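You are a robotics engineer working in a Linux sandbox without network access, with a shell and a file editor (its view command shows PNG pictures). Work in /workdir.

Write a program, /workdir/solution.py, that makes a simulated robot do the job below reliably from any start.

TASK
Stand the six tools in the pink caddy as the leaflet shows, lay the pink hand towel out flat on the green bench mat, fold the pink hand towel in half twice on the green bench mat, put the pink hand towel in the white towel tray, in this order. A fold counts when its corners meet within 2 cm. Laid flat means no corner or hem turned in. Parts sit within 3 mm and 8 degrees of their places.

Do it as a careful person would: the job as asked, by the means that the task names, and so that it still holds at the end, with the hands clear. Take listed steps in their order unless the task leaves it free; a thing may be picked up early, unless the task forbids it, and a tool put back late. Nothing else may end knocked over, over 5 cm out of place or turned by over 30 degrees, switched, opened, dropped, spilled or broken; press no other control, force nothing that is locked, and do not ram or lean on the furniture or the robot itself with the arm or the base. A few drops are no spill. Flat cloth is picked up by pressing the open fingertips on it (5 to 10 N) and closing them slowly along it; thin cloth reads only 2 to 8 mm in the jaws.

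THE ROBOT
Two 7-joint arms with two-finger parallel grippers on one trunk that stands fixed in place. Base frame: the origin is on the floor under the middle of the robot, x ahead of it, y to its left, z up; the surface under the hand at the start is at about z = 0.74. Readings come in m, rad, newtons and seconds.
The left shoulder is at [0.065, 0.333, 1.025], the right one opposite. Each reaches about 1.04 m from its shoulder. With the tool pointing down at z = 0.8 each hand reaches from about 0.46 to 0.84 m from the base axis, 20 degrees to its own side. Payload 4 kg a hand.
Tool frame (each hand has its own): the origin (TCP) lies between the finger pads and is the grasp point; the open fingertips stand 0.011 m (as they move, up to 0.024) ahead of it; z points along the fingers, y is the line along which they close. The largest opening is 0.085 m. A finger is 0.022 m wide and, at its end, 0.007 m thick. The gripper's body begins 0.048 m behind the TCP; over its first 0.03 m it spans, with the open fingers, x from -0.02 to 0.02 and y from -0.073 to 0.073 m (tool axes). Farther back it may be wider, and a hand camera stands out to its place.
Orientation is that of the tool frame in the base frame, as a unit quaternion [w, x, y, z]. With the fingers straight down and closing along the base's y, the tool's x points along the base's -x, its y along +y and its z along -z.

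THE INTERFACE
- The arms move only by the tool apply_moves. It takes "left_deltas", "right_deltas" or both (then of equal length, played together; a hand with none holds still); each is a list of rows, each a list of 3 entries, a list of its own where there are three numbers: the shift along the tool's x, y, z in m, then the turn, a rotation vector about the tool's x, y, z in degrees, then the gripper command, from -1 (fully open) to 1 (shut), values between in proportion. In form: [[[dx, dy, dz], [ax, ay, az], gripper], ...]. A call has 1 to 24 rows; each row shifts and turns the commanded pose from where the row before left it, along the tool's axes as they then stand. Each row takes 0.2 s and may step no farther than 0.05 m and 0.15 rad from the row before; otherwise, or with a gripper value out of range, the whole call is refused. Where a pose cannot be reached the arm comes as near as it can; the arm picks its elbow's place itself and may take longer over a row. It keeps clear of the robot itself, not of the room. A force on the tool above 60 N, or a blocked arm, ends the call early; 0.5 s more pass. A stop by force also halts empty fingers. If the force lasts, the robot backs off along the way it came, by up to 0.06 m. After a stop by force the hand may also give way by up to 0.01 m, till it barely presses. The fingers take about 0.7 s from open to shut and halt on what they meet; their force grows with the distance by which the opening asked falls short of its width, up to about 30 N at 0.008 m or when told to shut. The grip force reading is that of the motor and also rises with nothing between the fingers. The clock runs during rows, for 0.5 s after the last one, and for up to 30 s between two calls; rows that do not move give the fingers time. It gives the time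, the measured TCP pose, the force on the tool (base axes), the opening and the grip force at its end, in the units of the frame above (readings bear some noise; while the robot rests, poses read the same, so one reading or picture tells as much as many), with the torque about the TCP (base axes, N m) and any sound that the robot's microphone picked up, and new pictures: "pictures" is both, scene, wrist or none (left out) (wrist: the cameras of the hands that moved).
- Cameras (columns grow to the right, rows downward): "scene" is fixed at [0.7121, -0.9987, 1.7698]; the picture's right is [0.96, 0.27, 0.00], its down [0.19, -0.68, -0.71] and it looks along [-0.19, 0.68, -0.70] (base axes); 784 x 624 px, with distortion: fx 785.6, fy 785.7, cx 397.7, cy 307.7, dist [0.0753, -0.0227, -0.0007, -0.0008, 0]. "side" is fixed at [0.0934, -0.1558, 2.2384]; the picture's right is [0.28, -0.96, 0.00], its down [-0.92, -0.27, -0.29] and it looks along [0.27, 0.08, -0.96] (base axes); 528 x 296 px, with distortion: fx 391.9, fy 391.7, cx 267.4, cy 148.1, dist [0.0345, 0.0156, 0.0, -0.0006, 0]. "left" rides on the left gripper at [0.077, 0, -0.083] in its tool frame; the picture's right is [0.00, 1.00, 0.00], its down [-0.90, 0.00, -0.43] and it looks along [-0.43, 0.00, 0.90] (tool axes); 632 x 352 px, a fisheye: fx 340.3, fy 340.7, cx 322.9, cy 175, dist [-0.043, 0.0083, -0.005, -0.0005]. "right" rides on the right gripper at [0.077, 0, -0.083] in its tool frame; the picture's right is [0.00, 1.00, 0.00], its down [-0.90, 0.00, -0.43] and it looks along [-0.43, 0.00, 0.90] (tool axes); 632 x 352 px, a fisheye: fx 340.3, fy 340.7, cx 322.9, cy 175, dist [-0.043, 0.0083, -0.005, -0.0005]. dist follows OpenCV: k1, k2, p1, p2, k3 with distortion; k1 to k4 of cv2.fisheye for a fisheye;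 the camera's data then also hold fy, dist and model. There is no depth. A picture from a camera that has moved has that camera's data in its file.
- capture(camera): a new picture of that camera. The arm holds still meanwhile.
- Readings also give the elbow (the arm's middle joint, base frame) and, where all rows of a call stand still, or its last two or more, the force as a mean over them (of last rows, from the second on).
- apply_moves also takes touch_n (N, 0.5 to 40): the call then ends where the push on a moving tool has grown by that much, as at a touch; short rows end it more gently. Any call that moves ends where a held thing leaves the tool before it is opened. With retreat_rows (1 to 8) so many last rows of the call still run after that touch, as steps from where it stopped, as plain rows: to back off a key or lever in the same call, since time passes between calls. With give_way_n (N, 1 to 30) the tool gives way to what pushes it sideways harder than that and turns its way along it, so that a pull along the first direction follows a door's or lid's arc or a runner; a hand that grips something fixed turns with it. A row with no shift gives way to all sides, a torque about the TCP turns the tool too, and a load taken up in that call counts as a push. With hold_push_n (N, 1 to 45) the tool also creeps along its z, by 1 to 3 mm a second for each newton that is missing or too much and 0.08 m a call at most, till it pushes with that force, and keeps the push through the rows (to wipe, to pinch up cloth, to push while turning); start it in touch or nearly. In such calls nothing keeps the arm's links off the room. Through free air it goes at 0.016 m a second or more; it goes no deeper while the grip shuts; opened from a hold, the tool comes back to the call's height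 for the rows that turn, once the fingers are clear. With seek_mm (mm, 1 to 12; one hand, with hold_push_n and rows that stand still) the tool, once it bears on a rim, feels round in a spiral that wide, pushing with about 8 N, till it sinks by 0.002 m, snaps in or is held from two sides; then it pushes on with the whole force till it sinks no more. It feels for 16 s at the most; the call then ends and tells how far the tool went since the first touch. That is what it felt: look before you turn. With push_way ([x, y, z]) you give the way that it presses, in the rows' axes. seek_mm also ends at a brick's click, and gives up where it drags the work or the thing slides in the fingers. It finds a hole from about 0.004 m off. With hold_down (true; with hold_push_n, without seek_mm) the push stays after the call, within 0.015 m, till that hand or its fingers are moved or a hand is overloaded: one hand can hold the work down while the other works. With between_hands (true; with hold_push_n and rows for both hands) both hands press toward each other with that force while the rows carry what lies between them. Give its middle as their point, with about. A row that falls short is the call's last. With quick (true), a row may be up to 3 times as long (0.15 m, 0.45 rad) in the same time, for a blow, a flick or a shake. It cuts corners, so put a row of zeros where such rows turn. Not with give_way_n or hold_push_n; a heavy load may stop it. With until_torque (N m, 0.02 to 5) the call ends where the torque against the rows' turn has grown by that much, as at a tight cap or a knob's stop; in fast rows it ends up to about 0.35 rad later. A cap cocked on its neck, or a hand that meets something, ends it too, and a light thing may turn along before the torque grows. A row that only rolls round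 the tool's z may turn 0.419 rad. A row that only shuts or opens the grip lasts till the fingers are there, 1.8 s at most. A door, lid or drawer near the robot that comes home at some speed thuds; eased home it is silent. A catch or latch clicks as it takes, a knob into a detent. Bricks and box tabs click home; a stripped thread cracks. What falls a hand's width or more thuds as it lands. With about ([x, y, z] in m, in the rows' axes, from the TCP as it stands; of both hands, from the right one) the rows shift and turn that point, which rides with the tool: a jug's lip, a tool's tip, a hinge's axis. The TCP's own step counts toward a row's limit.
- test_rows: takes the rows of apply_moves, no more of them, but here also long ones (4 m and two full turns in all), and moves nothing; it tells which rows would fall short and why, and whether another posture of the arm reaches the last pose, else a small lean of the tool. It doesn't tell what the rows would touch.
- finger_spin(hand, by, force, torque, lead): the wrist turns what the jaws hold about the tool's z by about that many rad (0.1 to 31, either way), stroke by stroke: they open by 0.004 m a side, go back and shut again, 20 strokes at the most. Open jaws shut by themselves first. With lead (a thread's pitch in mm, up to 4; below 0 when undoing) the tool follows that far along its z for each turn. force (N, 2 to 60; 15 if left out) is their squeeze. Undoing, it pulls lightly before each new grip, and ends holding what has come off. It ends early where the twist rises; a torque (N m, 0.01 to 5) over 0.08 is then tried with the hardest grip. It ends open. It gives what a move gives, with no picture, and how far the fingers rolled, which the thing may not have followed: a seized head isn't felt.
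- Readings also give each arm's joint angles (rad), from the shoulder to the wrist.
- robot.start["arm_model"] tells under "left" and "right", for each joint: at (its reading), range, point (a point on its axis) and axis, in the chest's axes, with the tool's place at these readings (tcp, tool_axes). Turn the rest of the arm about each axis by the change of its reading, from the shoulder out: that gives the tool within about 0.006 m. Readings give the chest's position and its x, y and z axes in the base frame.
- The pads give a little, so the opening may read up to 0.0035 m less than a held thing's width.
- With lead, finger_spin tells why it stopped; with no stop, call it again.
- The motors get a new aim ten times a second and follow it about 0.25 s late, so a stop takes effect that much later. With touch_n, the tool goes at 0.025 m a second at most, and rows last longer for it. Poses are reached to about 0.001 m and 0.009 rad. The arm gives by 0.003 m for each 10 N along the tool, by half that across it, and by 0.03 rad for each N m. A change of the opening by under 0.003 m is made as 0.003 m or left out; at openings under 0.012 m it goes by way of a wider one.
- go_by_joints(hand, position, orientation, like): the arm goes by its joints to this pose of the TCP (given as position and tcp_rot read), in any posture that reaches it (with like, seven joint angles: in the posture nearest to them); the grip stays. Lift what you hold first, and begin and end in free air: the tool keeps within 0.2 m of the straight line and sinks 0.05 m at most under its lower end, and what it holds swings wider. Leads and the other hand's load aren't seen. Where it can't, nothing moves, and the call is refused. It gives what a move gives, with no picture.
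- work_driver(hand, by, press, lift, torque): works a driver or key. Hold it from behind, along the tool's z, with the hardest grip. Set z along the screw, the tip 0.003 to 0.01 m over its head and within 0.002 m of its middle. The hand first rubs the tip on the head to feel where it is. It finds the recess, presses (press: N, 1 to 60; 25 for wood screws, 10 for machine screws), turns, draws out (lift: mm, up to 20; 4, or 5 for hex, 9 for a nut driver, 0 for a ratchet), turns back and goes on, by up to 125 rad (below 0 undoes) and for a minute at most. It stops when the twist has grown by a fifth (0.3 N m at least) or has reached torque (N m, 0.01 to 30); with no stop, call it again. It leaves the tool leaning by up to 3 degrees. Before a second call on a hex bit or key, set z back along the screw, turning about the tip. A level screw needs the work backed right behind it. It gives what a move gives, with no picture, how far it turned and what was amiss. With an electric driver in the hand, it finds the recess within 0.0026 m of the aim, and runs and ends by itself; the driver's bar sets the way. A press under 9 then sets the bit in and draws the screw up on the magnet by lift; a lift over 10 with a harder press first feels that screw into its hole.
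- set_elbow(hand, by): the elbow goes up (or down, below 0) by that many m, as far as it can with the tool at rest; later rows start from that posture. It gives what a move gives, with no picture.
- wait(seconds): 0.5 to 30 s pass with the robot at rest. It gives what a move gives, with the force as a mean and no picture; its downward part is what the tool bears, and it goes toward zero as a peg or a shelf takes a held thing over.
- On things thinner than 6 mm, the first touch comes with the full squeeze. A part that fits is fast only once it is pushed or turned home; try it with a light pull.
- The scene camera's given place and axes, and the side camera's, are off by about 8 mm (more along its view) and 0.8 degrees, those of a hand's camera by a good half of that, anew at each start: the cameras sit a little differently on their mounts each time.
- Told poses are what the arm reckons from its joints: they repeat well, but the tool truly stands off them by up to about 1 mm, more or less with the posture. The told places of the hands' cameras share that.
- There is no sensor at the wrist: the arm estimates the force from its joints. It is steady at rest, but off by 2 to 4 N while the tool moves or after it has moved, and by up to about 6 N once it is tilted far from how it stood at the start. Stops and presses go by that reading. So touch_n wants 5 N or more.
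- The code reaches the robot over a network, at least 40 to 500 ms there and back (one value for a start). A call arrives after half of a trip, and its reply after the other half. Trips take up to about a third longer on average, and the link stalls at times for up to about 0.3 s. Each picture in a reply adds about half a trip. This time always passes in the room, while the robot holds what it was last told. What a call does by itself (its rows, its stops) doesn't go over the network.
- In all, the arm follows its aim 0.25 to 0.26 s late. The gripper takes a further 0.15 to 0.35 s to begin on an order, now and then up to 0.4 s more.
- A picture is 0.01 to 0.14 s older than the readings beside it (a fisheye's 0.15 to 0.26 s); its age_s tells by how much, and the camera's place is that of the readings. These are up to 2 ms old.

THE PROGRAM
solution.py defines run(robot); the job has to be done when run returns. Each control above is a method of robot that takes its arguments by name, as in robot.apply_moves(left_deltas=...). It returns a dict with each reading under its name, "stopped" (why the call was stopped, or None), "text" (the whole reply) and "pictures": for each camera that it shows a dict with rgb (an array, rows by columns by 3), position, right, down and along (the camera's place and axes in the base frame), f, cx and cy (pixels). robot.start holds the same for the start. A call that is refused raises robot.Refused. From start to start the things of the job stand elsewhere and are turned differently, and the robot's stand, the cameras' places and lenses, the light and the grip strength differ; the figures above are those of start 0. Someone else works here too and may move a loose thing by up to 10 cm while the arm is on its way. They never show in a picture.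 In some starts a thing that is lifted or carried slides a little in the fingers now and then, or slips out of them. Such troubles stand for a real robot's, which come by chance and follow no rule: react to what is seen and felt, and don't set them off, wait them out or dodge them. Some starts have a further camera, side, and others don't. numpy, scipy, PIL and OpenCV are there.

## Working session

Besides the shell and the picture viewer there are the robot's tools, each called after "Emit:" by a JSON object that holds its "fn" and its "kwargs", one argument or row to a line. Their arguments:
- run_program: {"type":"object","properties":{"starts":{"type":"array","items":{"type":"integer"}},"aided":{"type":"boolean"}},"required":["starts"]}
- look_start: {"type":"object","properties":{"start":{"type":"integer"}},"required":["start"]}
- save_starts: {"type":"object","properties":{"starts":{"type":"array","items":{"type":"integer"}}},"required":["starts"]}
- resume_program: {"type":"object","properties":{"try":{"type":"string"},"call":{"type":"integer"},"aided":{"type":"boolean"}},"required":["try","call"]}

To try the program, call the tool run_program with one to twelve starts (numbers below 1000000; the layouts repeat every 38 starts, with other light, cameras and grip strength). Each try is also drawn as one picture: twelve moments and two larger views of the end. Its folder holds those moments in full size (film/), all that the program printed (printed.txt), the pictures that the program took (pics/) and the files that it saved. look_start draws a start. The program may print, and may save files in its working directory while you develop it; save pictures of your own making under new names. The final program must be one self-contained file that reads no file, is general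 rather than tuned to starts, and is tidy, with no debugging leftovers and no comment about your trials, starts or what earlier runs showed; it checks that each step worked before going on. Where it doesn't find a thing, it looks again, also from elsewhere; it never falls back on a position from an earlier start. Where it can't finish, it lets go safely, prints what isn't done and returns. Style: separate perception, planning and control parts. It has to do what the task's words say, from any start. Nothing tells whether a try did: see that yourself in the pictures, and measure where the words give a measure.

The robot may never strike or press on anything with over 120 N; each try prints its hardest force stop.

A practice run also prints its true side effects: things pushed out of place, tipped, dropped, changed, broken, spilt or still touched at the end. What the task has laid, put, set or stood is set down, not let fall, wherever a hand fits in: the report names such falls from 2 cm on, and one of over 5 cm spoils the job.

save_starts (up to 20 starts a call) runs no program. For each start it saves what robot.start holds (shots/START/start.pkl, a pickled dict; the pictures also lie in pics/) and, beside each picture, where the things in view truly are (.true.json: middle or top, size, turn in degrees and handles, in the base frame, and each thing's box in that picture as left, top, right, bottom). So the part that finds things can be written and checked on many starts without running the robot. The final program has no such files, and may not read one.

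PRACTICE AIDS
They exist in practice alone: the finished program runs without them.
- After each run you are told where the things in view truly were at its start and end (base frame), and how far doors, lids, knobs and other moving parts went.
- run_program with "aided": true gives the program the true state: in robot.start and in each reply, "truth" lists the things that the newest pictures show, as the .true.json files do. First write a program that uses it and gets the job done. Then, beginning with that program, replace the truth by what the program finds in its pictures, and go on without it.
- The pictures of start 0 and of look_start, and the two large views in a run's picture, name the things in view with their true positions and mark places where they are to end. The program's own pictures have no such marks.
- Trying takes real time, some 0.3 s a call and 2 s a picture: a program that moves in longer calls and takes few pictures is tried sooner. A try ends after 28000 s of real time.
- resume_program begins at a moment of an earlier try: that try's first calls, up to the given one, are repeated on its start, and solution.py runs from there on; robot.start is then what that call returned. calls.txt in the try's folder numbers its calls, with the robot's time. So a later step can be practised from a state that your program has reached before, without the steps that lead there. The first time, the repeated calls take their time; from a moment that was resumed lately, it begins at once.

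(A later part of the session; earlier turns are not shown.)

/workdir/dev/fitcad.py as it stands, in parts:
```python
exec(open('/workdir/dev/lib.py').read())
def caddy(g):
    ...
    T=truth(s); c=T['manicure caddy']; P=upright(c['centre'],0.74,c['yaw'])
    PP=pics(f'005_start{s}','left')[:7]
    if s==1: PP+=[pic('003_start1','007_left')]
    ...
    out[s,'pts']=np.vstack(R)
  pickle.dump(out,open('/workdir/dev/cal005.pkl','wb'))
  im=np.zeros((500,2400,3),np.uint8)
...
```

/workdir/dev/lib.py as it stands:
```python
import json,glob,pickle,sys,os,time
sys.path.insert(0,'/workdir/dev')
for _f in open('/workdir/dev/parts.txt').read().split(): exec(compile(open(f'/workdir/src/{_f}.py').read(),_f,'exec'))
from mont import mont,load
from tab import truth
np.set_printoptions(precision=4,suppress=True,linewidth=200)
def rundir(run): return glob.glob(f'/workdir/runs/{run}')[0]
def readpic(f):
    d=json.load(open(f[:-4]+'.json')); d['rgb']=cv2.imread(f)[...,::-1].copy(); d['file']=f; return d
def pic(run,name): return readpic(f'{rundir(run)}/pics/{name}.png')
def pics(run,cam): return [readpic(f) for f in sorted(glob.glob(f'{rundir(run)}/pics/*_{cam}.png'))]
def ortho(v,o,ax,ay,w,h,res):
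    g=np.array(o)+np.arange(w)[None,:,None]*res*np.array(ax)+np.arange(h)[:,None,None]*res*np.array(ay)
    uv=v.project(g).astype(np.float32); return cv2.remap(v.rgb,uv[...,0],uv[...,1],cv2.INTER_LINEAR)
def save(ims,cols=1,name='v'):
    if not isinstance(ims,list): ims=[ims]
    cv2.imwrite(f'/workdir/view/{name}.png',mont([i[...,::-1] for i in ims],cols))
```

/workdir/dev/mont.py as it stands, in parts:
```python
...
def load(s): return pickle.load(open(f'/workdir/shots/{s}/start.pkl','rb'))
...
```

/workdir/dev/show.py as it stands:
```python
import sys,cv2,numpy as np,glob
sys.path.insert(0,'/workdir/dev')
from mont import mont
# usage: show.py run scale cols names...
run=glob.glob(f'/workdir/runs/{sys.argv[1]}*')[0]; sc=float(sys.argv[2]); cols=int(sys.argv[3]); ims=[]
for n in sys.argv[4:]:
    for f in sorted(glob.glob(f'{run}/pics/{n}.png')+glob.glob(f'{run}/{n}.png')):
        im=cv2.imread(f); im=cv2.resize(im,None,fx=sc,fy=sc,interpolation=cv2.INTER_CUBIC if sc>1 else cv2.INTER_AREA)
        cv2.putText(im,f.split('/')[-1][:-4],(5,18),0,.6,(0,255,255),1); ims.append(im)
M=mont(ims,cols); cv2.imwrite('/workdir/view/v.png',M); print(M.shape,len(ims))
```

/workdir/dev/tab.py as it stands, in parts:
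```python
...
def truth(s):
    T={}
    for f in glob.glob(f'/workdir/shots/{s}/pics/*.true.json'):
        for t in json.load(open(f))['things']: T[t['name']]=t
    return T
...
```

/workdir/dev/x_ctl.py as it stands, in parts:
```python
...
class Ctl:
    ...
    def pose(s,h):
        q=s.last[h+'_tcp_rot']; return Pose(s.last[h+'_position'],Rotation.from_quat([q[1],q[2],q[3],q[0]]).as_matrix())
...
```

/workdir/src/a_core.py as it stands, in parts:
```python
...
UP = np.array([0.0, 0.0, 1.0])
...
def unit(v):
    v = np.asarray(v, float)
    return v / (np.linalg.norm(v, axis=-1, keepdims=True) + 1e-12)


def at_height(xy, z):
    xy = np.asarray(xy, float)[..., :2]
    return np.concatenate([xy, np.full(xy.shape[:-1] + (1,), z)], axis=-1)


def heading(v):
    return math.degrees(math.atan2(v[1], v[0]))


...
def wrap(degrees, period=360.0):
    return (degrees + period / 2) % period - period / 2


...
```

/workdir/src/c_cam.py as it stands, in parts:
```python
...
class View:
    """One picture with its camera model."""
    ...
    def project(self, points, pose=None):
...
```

View /workdir/start0/pics/000_scene.png

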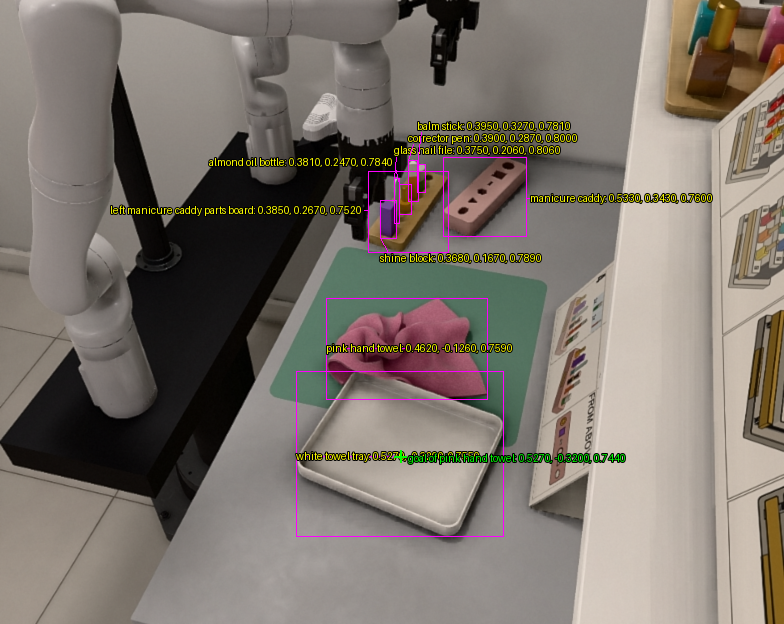

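```bash
cd /workdir; cat dev/tab.py dev/mont.py; python3 dev/tab.py | head -40; python3 -c "
import sys; sys.path.insert(0,'dev')
from tab import truth
import json
for k,v in truth(10).items(): print(k, json.dumps(v))
"
```

```text
import json,pickle,glob,numpy as np,os
def truth(s):
    T={}
    for f in glob.glob(f'/workdir/shots/{s}/pics/*.true.json'):
        for t in json.load(open(f))['things']: T[t['name']]=t
    return T
if __name__=='__main__':
  for s in sorted(int(x) for x in os.listdir('/workdir/shots')):
    d=pickle.load(open(f'/workdir/shots/{s}/start.pkl','rb'))
    T=truth(s)
    o=f"{s:2d} {'S' if 'side' in d['pictures'] else '-'} mat{T['green bench mat']['top'][:2]} tray{T['towel tray']['top'][:2]}{T['towel tray']['yaw']:.0f} cad{T['manicure caddy']['centre'][:2]}{T['manicure caddy']['yaw']:.0f} "
    b=T['left manicure caddy parts board']; o+=f"brd{b['centre'][:2]}{b['yaw']:.0f} "
    for n in ['almond oil bottle','shine block','glass nail file','dusting brush','corrector pen','balm stick']:
        t=T.get(n)
        if t is None: o+=n+'? '; continue
        if t['foot_top_z'][0]<0.742 or t['tilt']: o+=f"{n.split()[-1]}{t['centre'][:2]}{'LIE%d'%t['yaw'] if t['tilt'] else ''} "
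    ex=set(T)-{'almond oil bottle','shine block','glass nail file','dusting brush','corrector pen','balm stick','green bench mat','towel tray','manicure caddy','left manicure caddy parts board','white towel tray','pink hand towel'}
    print(o.replace(', ',','),ex or '')
import pickle,cv2,numpy as np,sys
def load(s): return pickle.load(open(f'/workdir/shots/{s}/start.pkl','rb'))
def mont(ims,cols):
    h=max(i.shape[0] for i in ims); w=max(i.shape[1] for i in ims)
    rows=(len(ims)+cols-1)//cols
    M=np.zeros((rows*h,cols*w,3),np.uint8)
    for k,i in enumerate(ims):
        M[k//cols*h:k//cols*h+i.shape[0],k%cols*w:k%cols*w+i.shape[1]]=i
    return M
if __name__=='__main__':
    for g in range(0,28,6):
        ims=[]
        for s in range(g,min(g+6,28)):
            d=load(s); im=d['pictures']['scene']['rgb'][...,::-1].copy()
            cv2.putText(im,str(s),(10,30),0,1,(0,255,255),2); ims.append(cv2.resize(im,None,fx=.8,fy=.8,interpolation=cv2.INTER_AREA))
        cv2.imwrite(f'/workdir/view/scenes{g}.png',mont(ims,3))
 0 S mat[0.488,-0.07] tray[0.527,-0.32]-100 cad[0.533,0.343]-109 brd[0.385,0.267]-99 brush[0.293,0.296]  
 1 S mat[0.638,-0.12] tray[0.624,-0.375]-110 cad[0.704,0.212]-62 brd[0.508,0.21]-90 bottle[0.503,0.072] block[0.565,0.293] brush[0.449,0.173]  
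 2 S mat[0.638,-0.02] tray[0.631,-0.383]-94 cad[0.634,0.36]92 brd[0.508,0.31]-90 bottle[0.563,0.181] block[0.45,0.292] brush[0.558,0.289]  
 3 S mat[0.638,-0.12] tray[0.656,-0.426]-115 cad[0.706,0.182]149 brd[0.52,0.221]-86 bottle[0.453,0.327] brush[0.563,0.326]  
 4 S mat[0.538,0.03] tray[0.492,-0.213]-98 cad[0.609,0.422]173 brd[0.422,0.348]-87 bottle[0.35,0.253]  
 5 S mat[0.688,-0.07] tray[0.65,-0.36]-91 cad[0.732,0.298]70 brd[0.574,0.222]-92 bottle[0.576,0.391] block[0.502,0.172]  
 6 S mat[0.638,-0.12] tray[0.626,-0.44]-91 cad[0.671,0.234]93 brd[0.486,0.217]-99 block[0.525,0.085] brush[0.56,0.175]  
 7 S mat[0.638,0.08] tray[0.659,-0.255]-98 cad[0.675,0.449]-104 brd[0.508,0.41]-90 bottle[0.449,0.415] block[0.452,0.342] brush[0.56,0.452]  
 8 S mat[0.538,-0.02] tray[0.532,-0.347]-68 cad[0.575,0.276]84 brd[0.408,0.31]-90 block[0.355,0.313] brush[0.467,0.341]  
 9 S mat[0.638,0.08] tray[0.566,-0.244]-91 cad[0.705,0.374]-50 brd[0.481,0.449]-82 bottle[0.541,0.294] brush[0.567,0.494]  
10 S mat[0.538,-0.02] tray[0.472,-0.375]-80 cad[0.561,0.396]-105 brd[0.436,0.307]-91 bottle[0.338,0.382]LIE-105  
11 S mat[0.588,-0.07] tray[0.559,-0.391]-113 cad[0.657,0.207]49 brd[0.464,0.255]-89 bottle[0.402,0.188] brush[0.482,0.397]  
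12 S mat[0.538,0.18] tray[0.509,-0.12]-83 cad[0.592,0.485]-60 brd[0.428,0.517]-88 bottle[0.356,0.526] brush[0.352,0.409]  
13 S mat[0.588,-0.07] tray[0.573,-0.33]-62 cad[0.659,0.189]129 brd[0.447,0.237]-102 block[0.493,0.396] brush[0.424,0.398]  
14 S mat[0.538,-0.02] tray[0.543,-0.302]-78 cad[0.577,0.325]-120 brd[0.411,0.328]-89 bottle[0.351,0.444] brush[0.351,0.297]  
15 S mat[0.688,-0.07] tray[0.675,-0.317]-67 cad[0.703,0.353]-82 brd[0.571,0.312]-80 bottle[0.615,0.149] brush[0.525,0.283]  
16 S mat[0.588,0.03] tray[0.617,-0.324]-78 cad[0.607,0.305]-96 brd[0.458,0.36]-90 bottle[0.516,0.324] block[0.4,0.248] brush[0.406,0.301]  
17 S mat[0.638,-0.02] tray[0.589,-0.331]-103 cad[0.709,0.288]-148 brd[0.524,0.304]-87 block[0.472,0.274] brush[0.45,0.396]  
18 S mat[0.638,-0.07] tray[0.633,-0.356]-62 cad[0.724,0.253]26 brd[0.508,0.26]-90 bottle[0.607,0.149]LIE-180 block[0.448,0.208] brush[0.556,0.395]  
19 S mat[0.588,-0.07] tray[0.627,-0.415]-117 cad[0.609,0.243]-98 brd[0.5,0.291]-89 block[0.41,0.176] brush[0.407,0.31]  
20 S mat[0.438,-0.12] tray[0.415,-0.416]-62 cad[0.5,0.222]86 brd[0.308,0.21]-90 block[0.248,0.203] brush[0.368,0.261]  {'manicure caddy leaflet'}
21 S mat[0.588,0.03] tray[0.548,-0.299]-115 cad[0.625,0.325]109 brd[0.458,0.36]-90 bottle[0.4,0.407] block[0.518,0.265] brush[0.511,0.49]  
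22 S mat[0.638,-0.07] tray[0.595,-0.395]-115 cad[0.675,0.201]79 brd[0.508,0.26]-90 bottle[0.566,0.322] block[0.45,0.283] brush[0.438,0.422]  
23 S mat[0.488,0.13] tray[0.479,-0.223]-76 cad[0.523,0.567]123 brd[0.358,0.46]-90 bottle[0.257,0.461]LIE90 block[0.413,0.329] brush[0.35,0.597]  
24 S mat[0.538,-0.12] tray[0.507,-0.337]-84 cad[0.573,0.343]90 brd[0.42,0.225]-94 bottle[0.352,0.248] brush[0.466,0.127]  {'manicure caddy leaflet'}
25 S mat[0.538,-0.02] tray[0.564,-0.352]-112 cad[0.59,0.284]49 brd[0.369,0.296]-87 bottle[0.352,0.442]  
26 S mat[0.488,-0.07] tray[0.474,-0.334]-118 cad[0.549,0.162]170 brd[0.325,0.221]-85 bottle[0.372,0.308] block[0.379,0.231]  {'manicure caddy leaflet'}
27 S mat[0.488,0.03] tray[0.48,-0.206]-104 cad[0.549,0.468]-19 brd[0.362,0.361]-88 bottle[0.299,0.432] block[0.423,0.326]  
manicure caddy {"name": "manicure caddy", "centre": [0.561, 0.396, 0.76], "size": [0.24, 0.07, 0.04], "yaw": -105.0, "tilt": 0, "foot_top_z": [0.74, 0.78], "box": [225, 100, 432, 203]}
almond oil bottle {"name": "almond oil bottle", "centre": [0.338, 0.382, 0.753], "size": [0.026, 0.026, 0.08], "yaw": -105.0, "tilt": 90, "foot_top_z": [0.736, 0.769], "box": [296, -70, 334, -3]}
shine block {"name": "shine block", "centre": [0.435, 0.205, 0.789], "size": [0.024, 0.024, 0.09], "yaw": -91.0, "tilt": 0, "foot_top_z": [0.744, 0.834], "box": [124, 42, 178, 77]}
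glass nail file {"name": "glass nail file", "centre": [0.435, 0.245, 0.806], "size": [0.016, 0.004, 0.125], "yaw": -90.0, "tilt": 0, "foot_top_z": [0.744, 0.869], "box": [149, 49, 204, 66]}
dusting brush {"name": "dusting brush", "centre": [0.437, 0.41, 0.793], "size": [0.027, 0.027, 0.099], "yaw": -91.0, "tilt": 0, "foot_top_z": [0.744, 0.843], "box": [329, 35, 362, 67]}
corrector pen {"name": "corrector pen", "centre": [0.437, 0.327, 0.8], "size": [0.018, 0.016, 0.112], "yaw": -90.0, "tilt": 0, "foot_top_z": [0.744, 0.856], "box": [237, 40, 275, 65]}
balm stick {"name": "balm stick", "centre": [0.437, 0.367, 0.781], "size": [0.026, 0.016, 0.074], "yaw": -90.0, "tilt": 0, "foot_top_z": [0.744, 0.818], "box": [284, 38, 314, 59]}
pink hand towel {"name": "pink hand towel", "centre": [0.464, -0.031, 0.756], "corners": [[0.418, 0.064, 0.752], [0.383, -0.116, 0.756], [0.59, -0.124, 0.748], [0.571, 0.104, 0.745]], "top_z": 0.806, "own_corners": [[0.452, 0.0, 0.743], [0.395, -0.101, 0.743], [0.597, -0.092, 0.743], [0.571, 0.104, 0.745]], "lies_open": 0.43, "box": [-3, -6, 144, 173]}
green bench mat {"name": "green bench mat", "top": [0.538, -0.02, 0.74], "size": [0.4, 0.42], "yaw": -90.0}
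towel tray {"name": "towel tray", "top": [0.472, -0.375, 0.744], "size": [0.209, 0.259], "yaw": -80.0}
left manicure caddy parts board {"name": "left manicure caddy parts board", "centre": [0.436, 0.307, 0.752], "size": [0.246, 0.08, 0.024], "yaw": -91.0, "tilt": 0, "foot_top_z": [0.74, 0.764], "box": [142, 10, 363, 92]}
```

```bash
cd /workdir; python3 dev/show.py 005_start1 1.3 2 '00[1-9]_left'; ls runs/005_start1/pics
```

```text
(458, 1644, 3) 2
000_left.json
000_left.png
000_right.json
000_right.png
000_scene.json
000_scene.png
000_side.json
000_side.png
003_right.json
003_right.png
006_left.json
006_left.png
009_left.json
009_left.png
012_left.json
012_left.png
015_left.json
015_left.png
018_left.json
018_left.png
021_left.json
021_left.png
023_right.json
023_right.png
029_left.json
029_left.png
029_right.json
029_right.png
032_left.json
032_left.png
032_right.json
032_right.png
035_left.json
035_left.png
035_right.json
035_right.png
035_scene.json
035_scene.png
036_left.json
036_left.png
036_right.json
036_right.png
036_scene.json
036_scene.png
037_left.json
037_left.png
037_right.json
037_right.png
037_scene.json
037_scene.png
039_left.json
039_left.png
039_right.json
039_right.png
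039_scene.json
039_scene.png
040_side.json
040_side.png
```

```bash
cd /workdir; python3 dev/show.py 005_start1 1.3 2 '00[69]_left' '01?_left' '021_left'
```

```text
(1374, 1644, 3) 6
```

View /workdir/view/v.png

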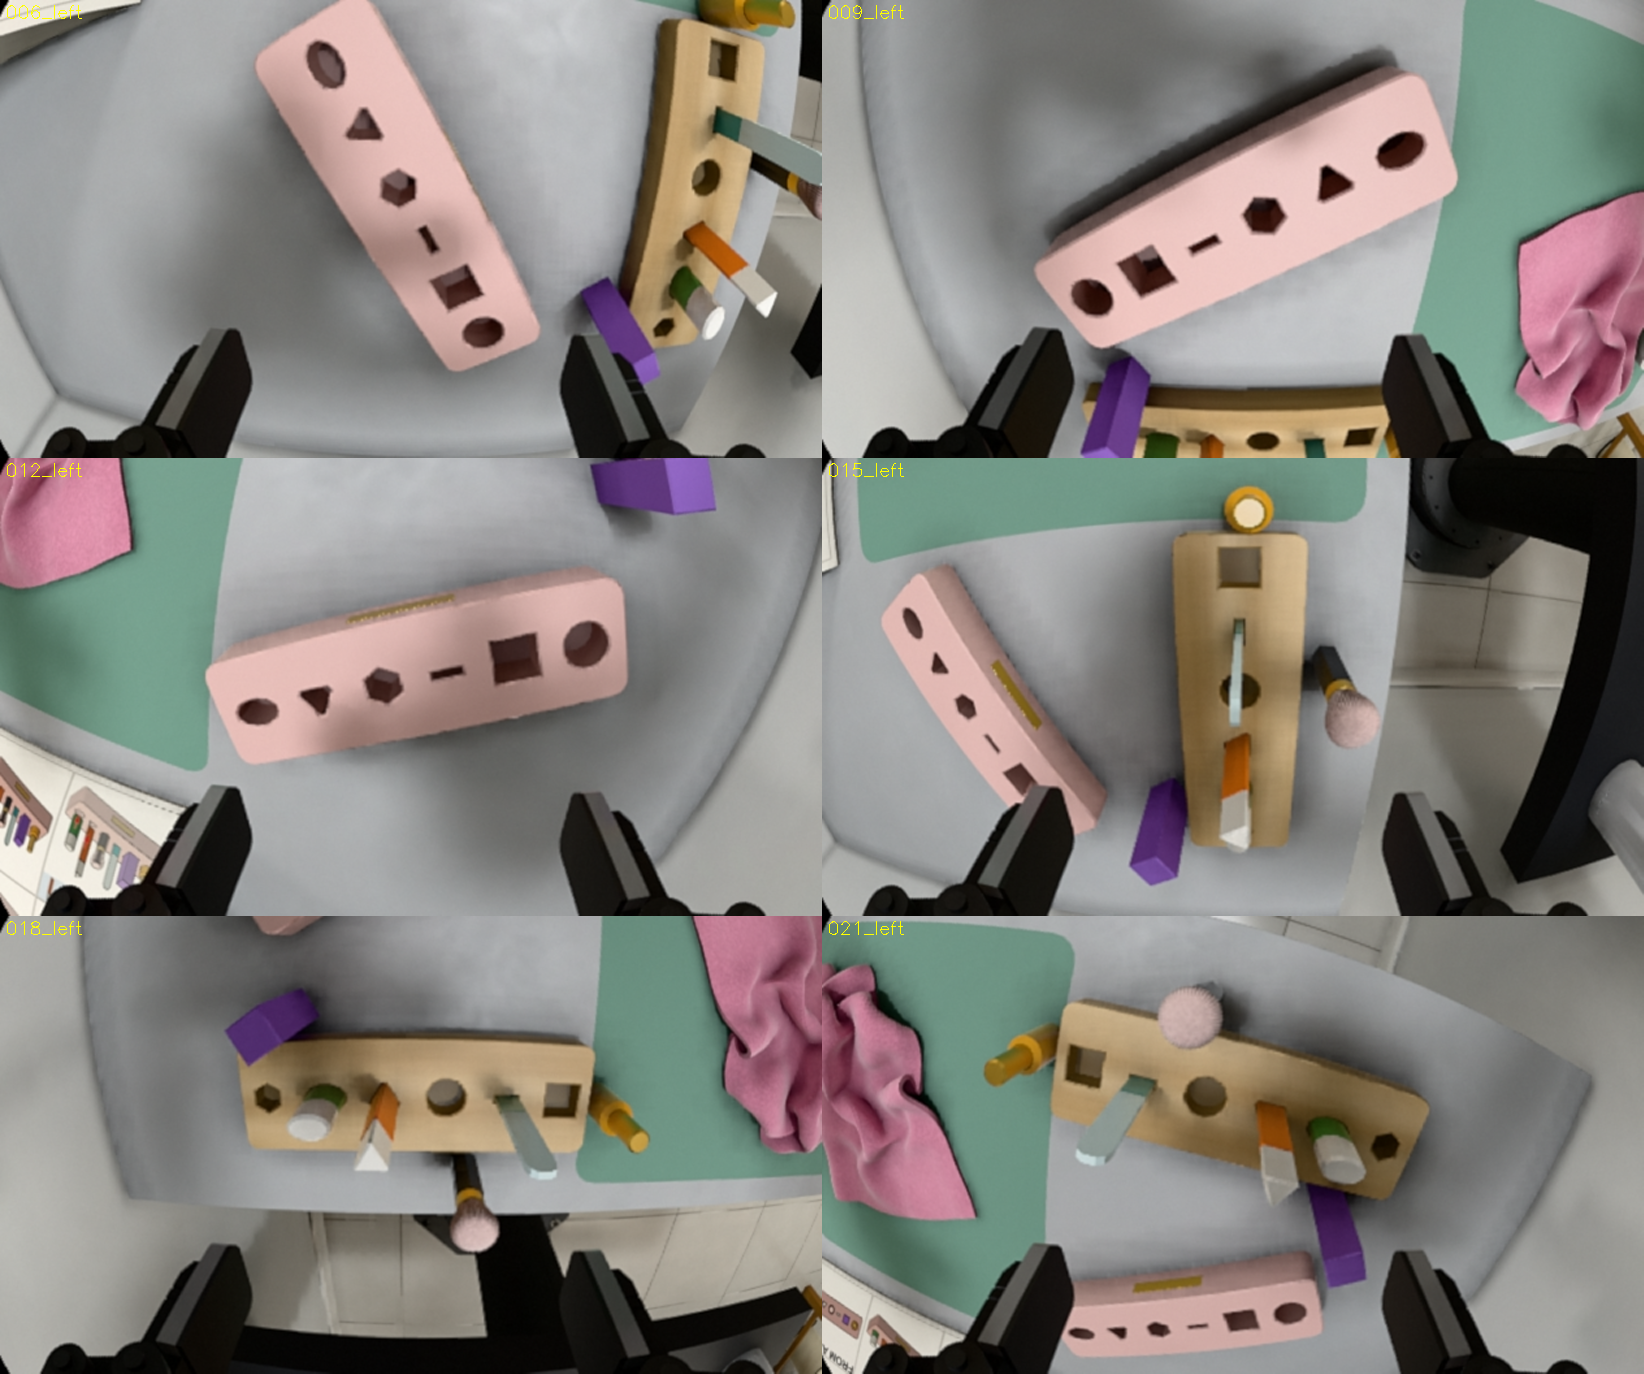

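```bash
cd /workdir; cat > dev/prof.py <<'E'
exec(open('/workdir/dev/lib.py').read())
cal=pickle.load(open('/workdir/dev/cal005.pkl','rb'))
names=['almond oil bottle','shine block','glass nail file','dusting brush','corrector pen','balm stick']
rows=[]
for n in names:
    c=[]
    for s in (0,1,5,7):
        T=truth(s); t=T[n]; foot=at_height(t['centre'],t['foot_top_z'][0])
        for p in pics(f'005_start{s}','left')[:7]:
            v=View(p,cal[s][:6]); d=v.pose.p-(foot+[0,0,.05]); el=math.degrees(math.atan2(d[2],np.hypot(*d[:2])))
            u=v.project(np.array([foot,foot+[0,0,t['size'][2]]]))
            if not((u>[8,8]).all() and (u<[624,344]).all()): continue
            res=np.linalg.norm(u[0]-u[1])
            c.append((res,s,v,foot,el,t))
    c.sort(key=lambda x:-x[0]); ims=[]
    for res,s,v,foot,el,t in c[:9]:
        d=unit(at_height(v.pose.p-foot,0)); ax=np.cross(UP,d)
        im=ortho(v,foot+[0,0,.135]-ax*0.025,ax,-UP,170,500,0.0003)
        for z in range(0,131,10): cv2.line(im,(0,int((.135-z/1000)/.0003)),(14 if z%50 else 30,int((.135-z/1000)/.0003)),(255,255,0))
        cv2.putText(im,f"{s} e{el:.0f} a{wrap(heading(d)-t['yaw']):.0f}",(20,14),0,.45,(0,255,255)); ims.append(im)
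    rows.append(ims)
for k in (0,1):
    save([im for r in rows[3*k:3*k+3] for im in r+[np.zeros_like(r[0])]*(9-len(r))],9,f'p{k}')
E
python3 dev/prof.py
```

```text
(no output)
```

View /workdir/view/p0.png

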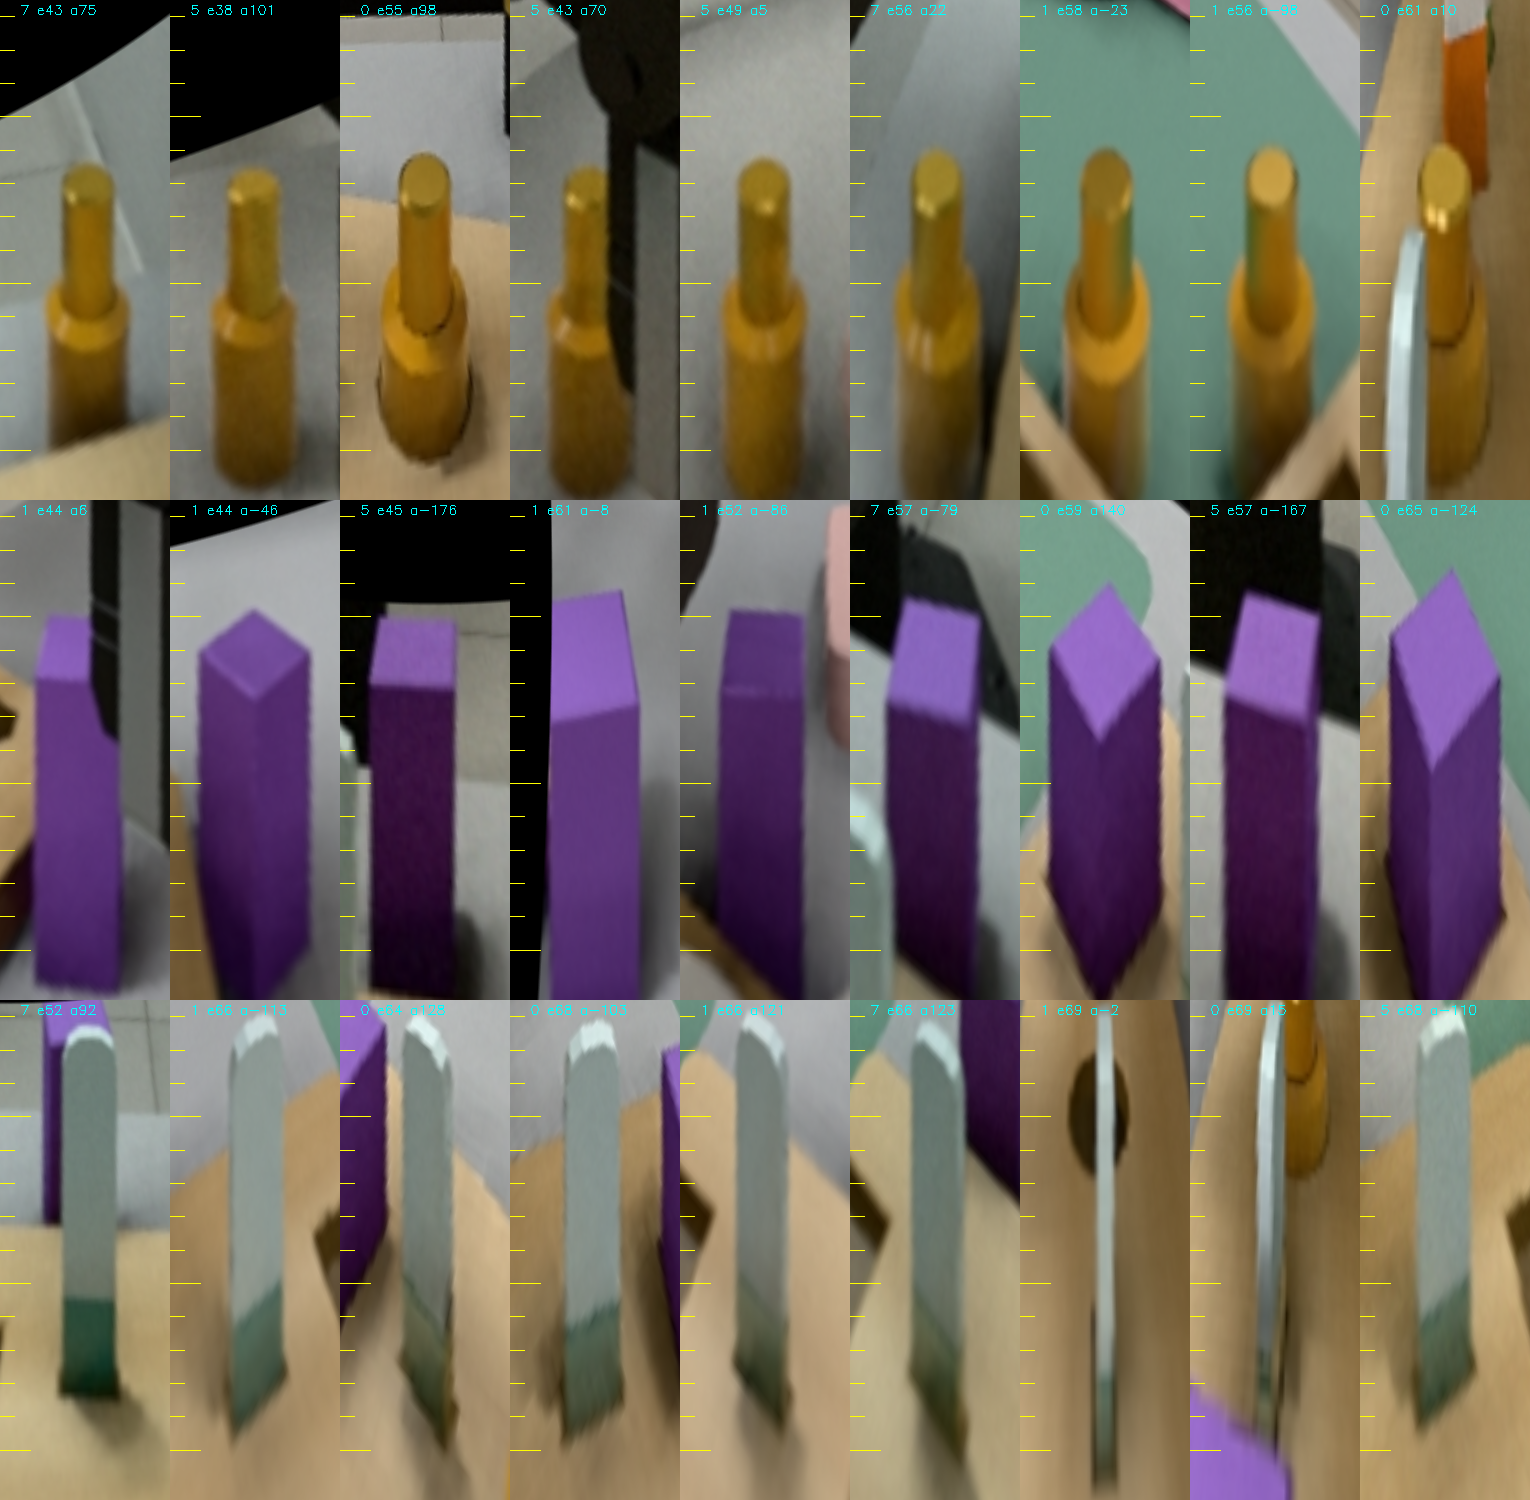

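View /workdir/view/p1.png

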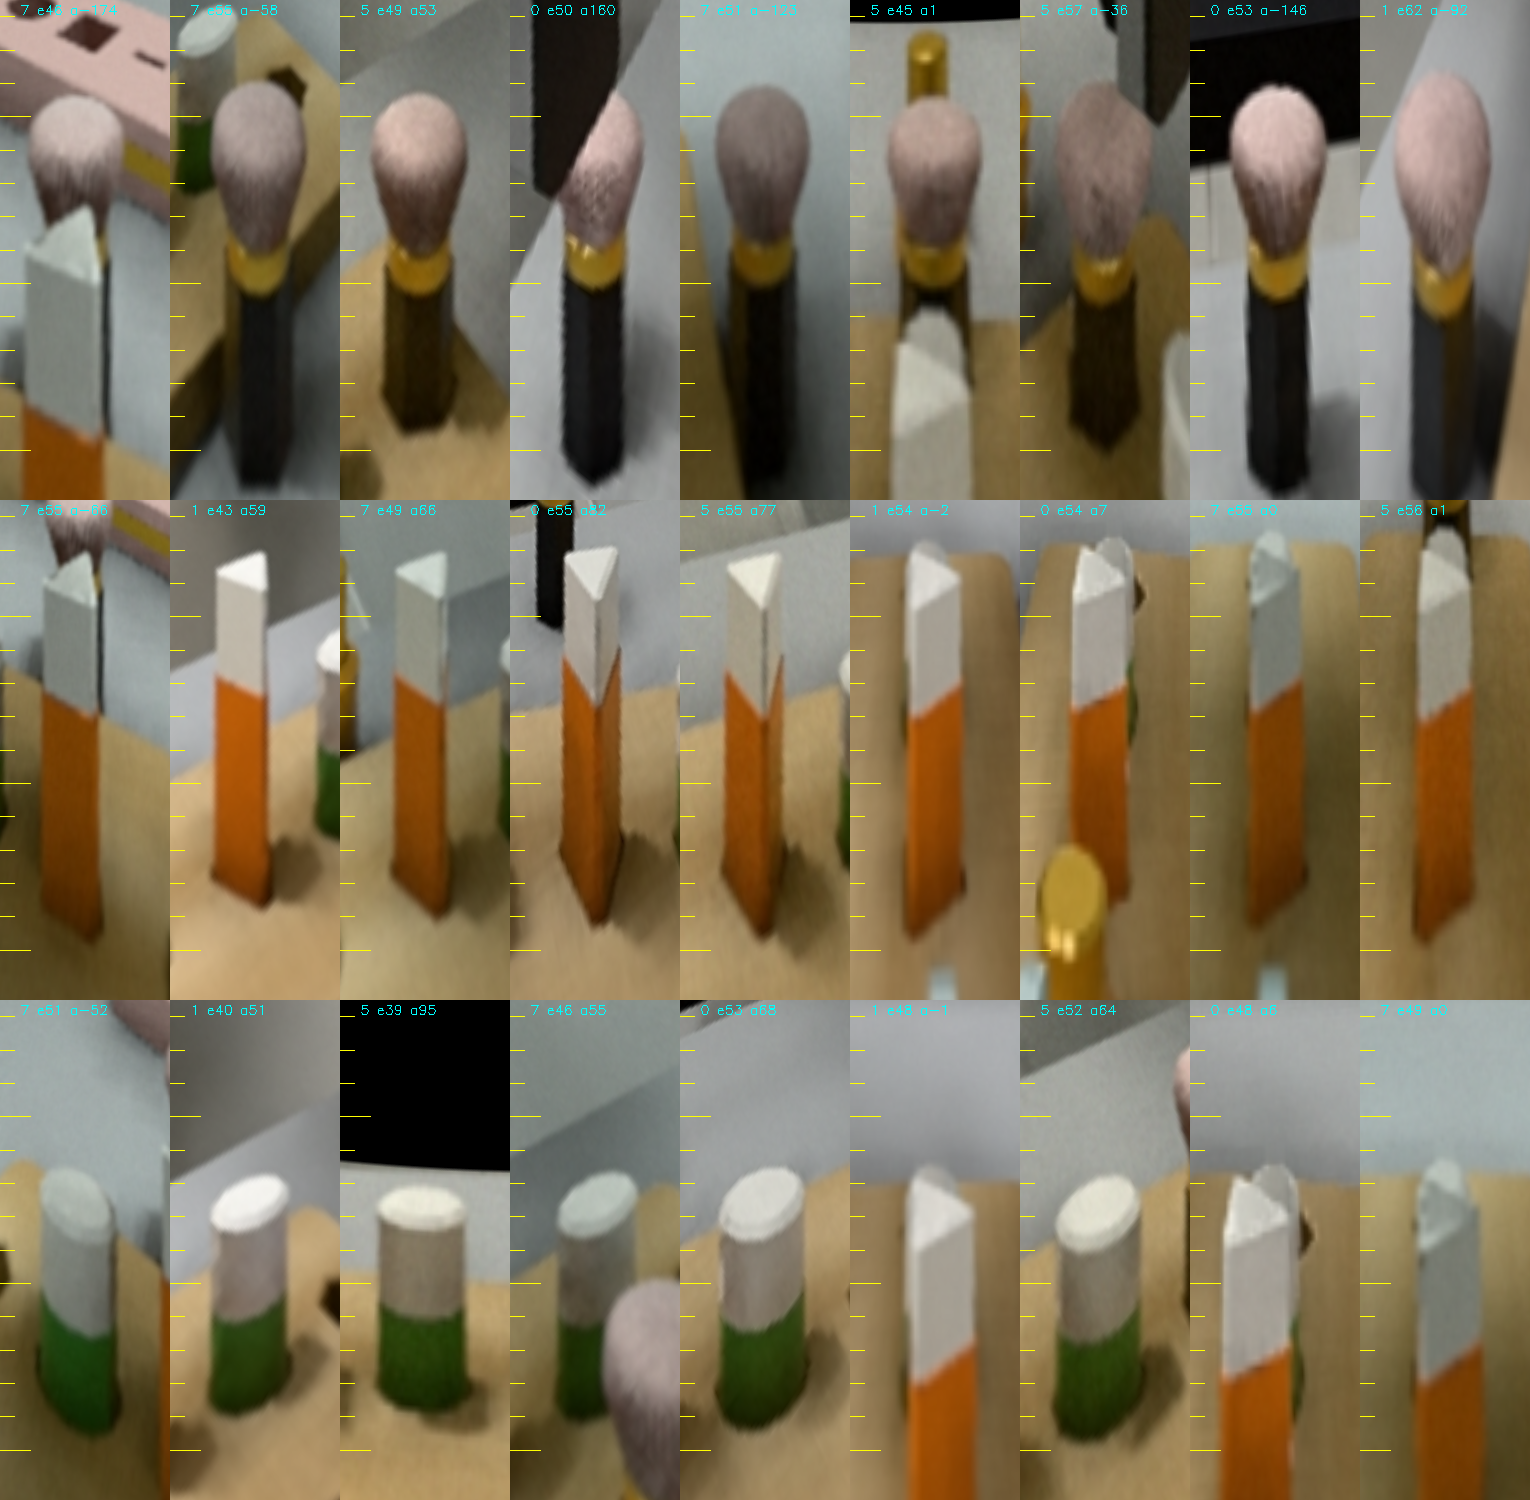

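```bash
cd /workdir; cat > dev/crop.py <<'E'
exec(open('/workdir/dev/lib.py').read())
# crop.py cam half cols run:pattern ...   (crops around the mat)
cam=sys.argv[1]; half=int(sys.argv[2]); cols=int(sys.argv[3]); sc=float(sys.argv[4]); ims=[]
for a in sys.argv[5:]:
    run,pat=a.split(':'); s=int(run.split('start')[1]); m=np.array(truth(s%38)['green bench mat']['top'])
    for f in sorted(glob.glob(f'{rundir(run)}/pics/{pat}_{cam}.png')):
        p=readpic(f); v=View(p); u=v.project(m+[0,0,0.12]).astype(int)
        im=cv2.getRectSubPix(v.rgb,(2*half,2*half),(float(u[0]),float(u[1]))); im=cv2.resize(im,None,fx=sc,fy=sc,interpolation=cv2.INTER_CUBIC)
        cv2.putText(im,run+' '+f.split('/')[-1][:3],(5,18),0,.55,(255,255,0),1); ims.append(im)
save(ims,cols)
E
python3 dev/crop.py scene 160 4 1.25 '005_start1:03?' '005_start7:0[34]?' '005_start0:0[34]?'; grep -h TOWEL runs/005_start1/printed.txt | cut -c1-200
```

```text
   TOWEL [[0.567, -0.107, 0.743], [0.521, -0.209, 0.743], [0.731, -0.185, 0.742], [0.67, 0.002, 0.745]] 0.802 0.46 {'centre': [0.582, -0.137, 0.755]}
   TOWEL [[0.518, -0.018, 0.763], [0.502, -0.242, 0.76], [0.597, -0.187, 1.057], [0.56, -0.009, 1.047]] 1.087 0.16 {'centre': [0.533, -0.136, 0.933]}
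   TOWEL [[0.509, -0.008, 0.765], [0.502, -0.249, 0.759], [0.596, -0.186, 1.059], [0.559, -0.008, 1.047]] 1.087 0.18 {'centre': [0.528, -0.133, 0.932]}
   TOWEL [[0.583, 0.01, 0.743], [0.521, -0.26, 0.744], [0.824, -0.229, 0.748], [0.793, -0.003, 0.745]] 0.78 0.79 {'centre': [0.656, -0.124, 0.748]}
   TOWEL [[0.582, 0.011, 0.743], [0.521, -0.259, 0.744], [0.823, -0.255, 0.743], [0.826, 0.009, 0.745]] 0.78 0.85 {'centre': [0.658, -0.124, 0.746]}
```

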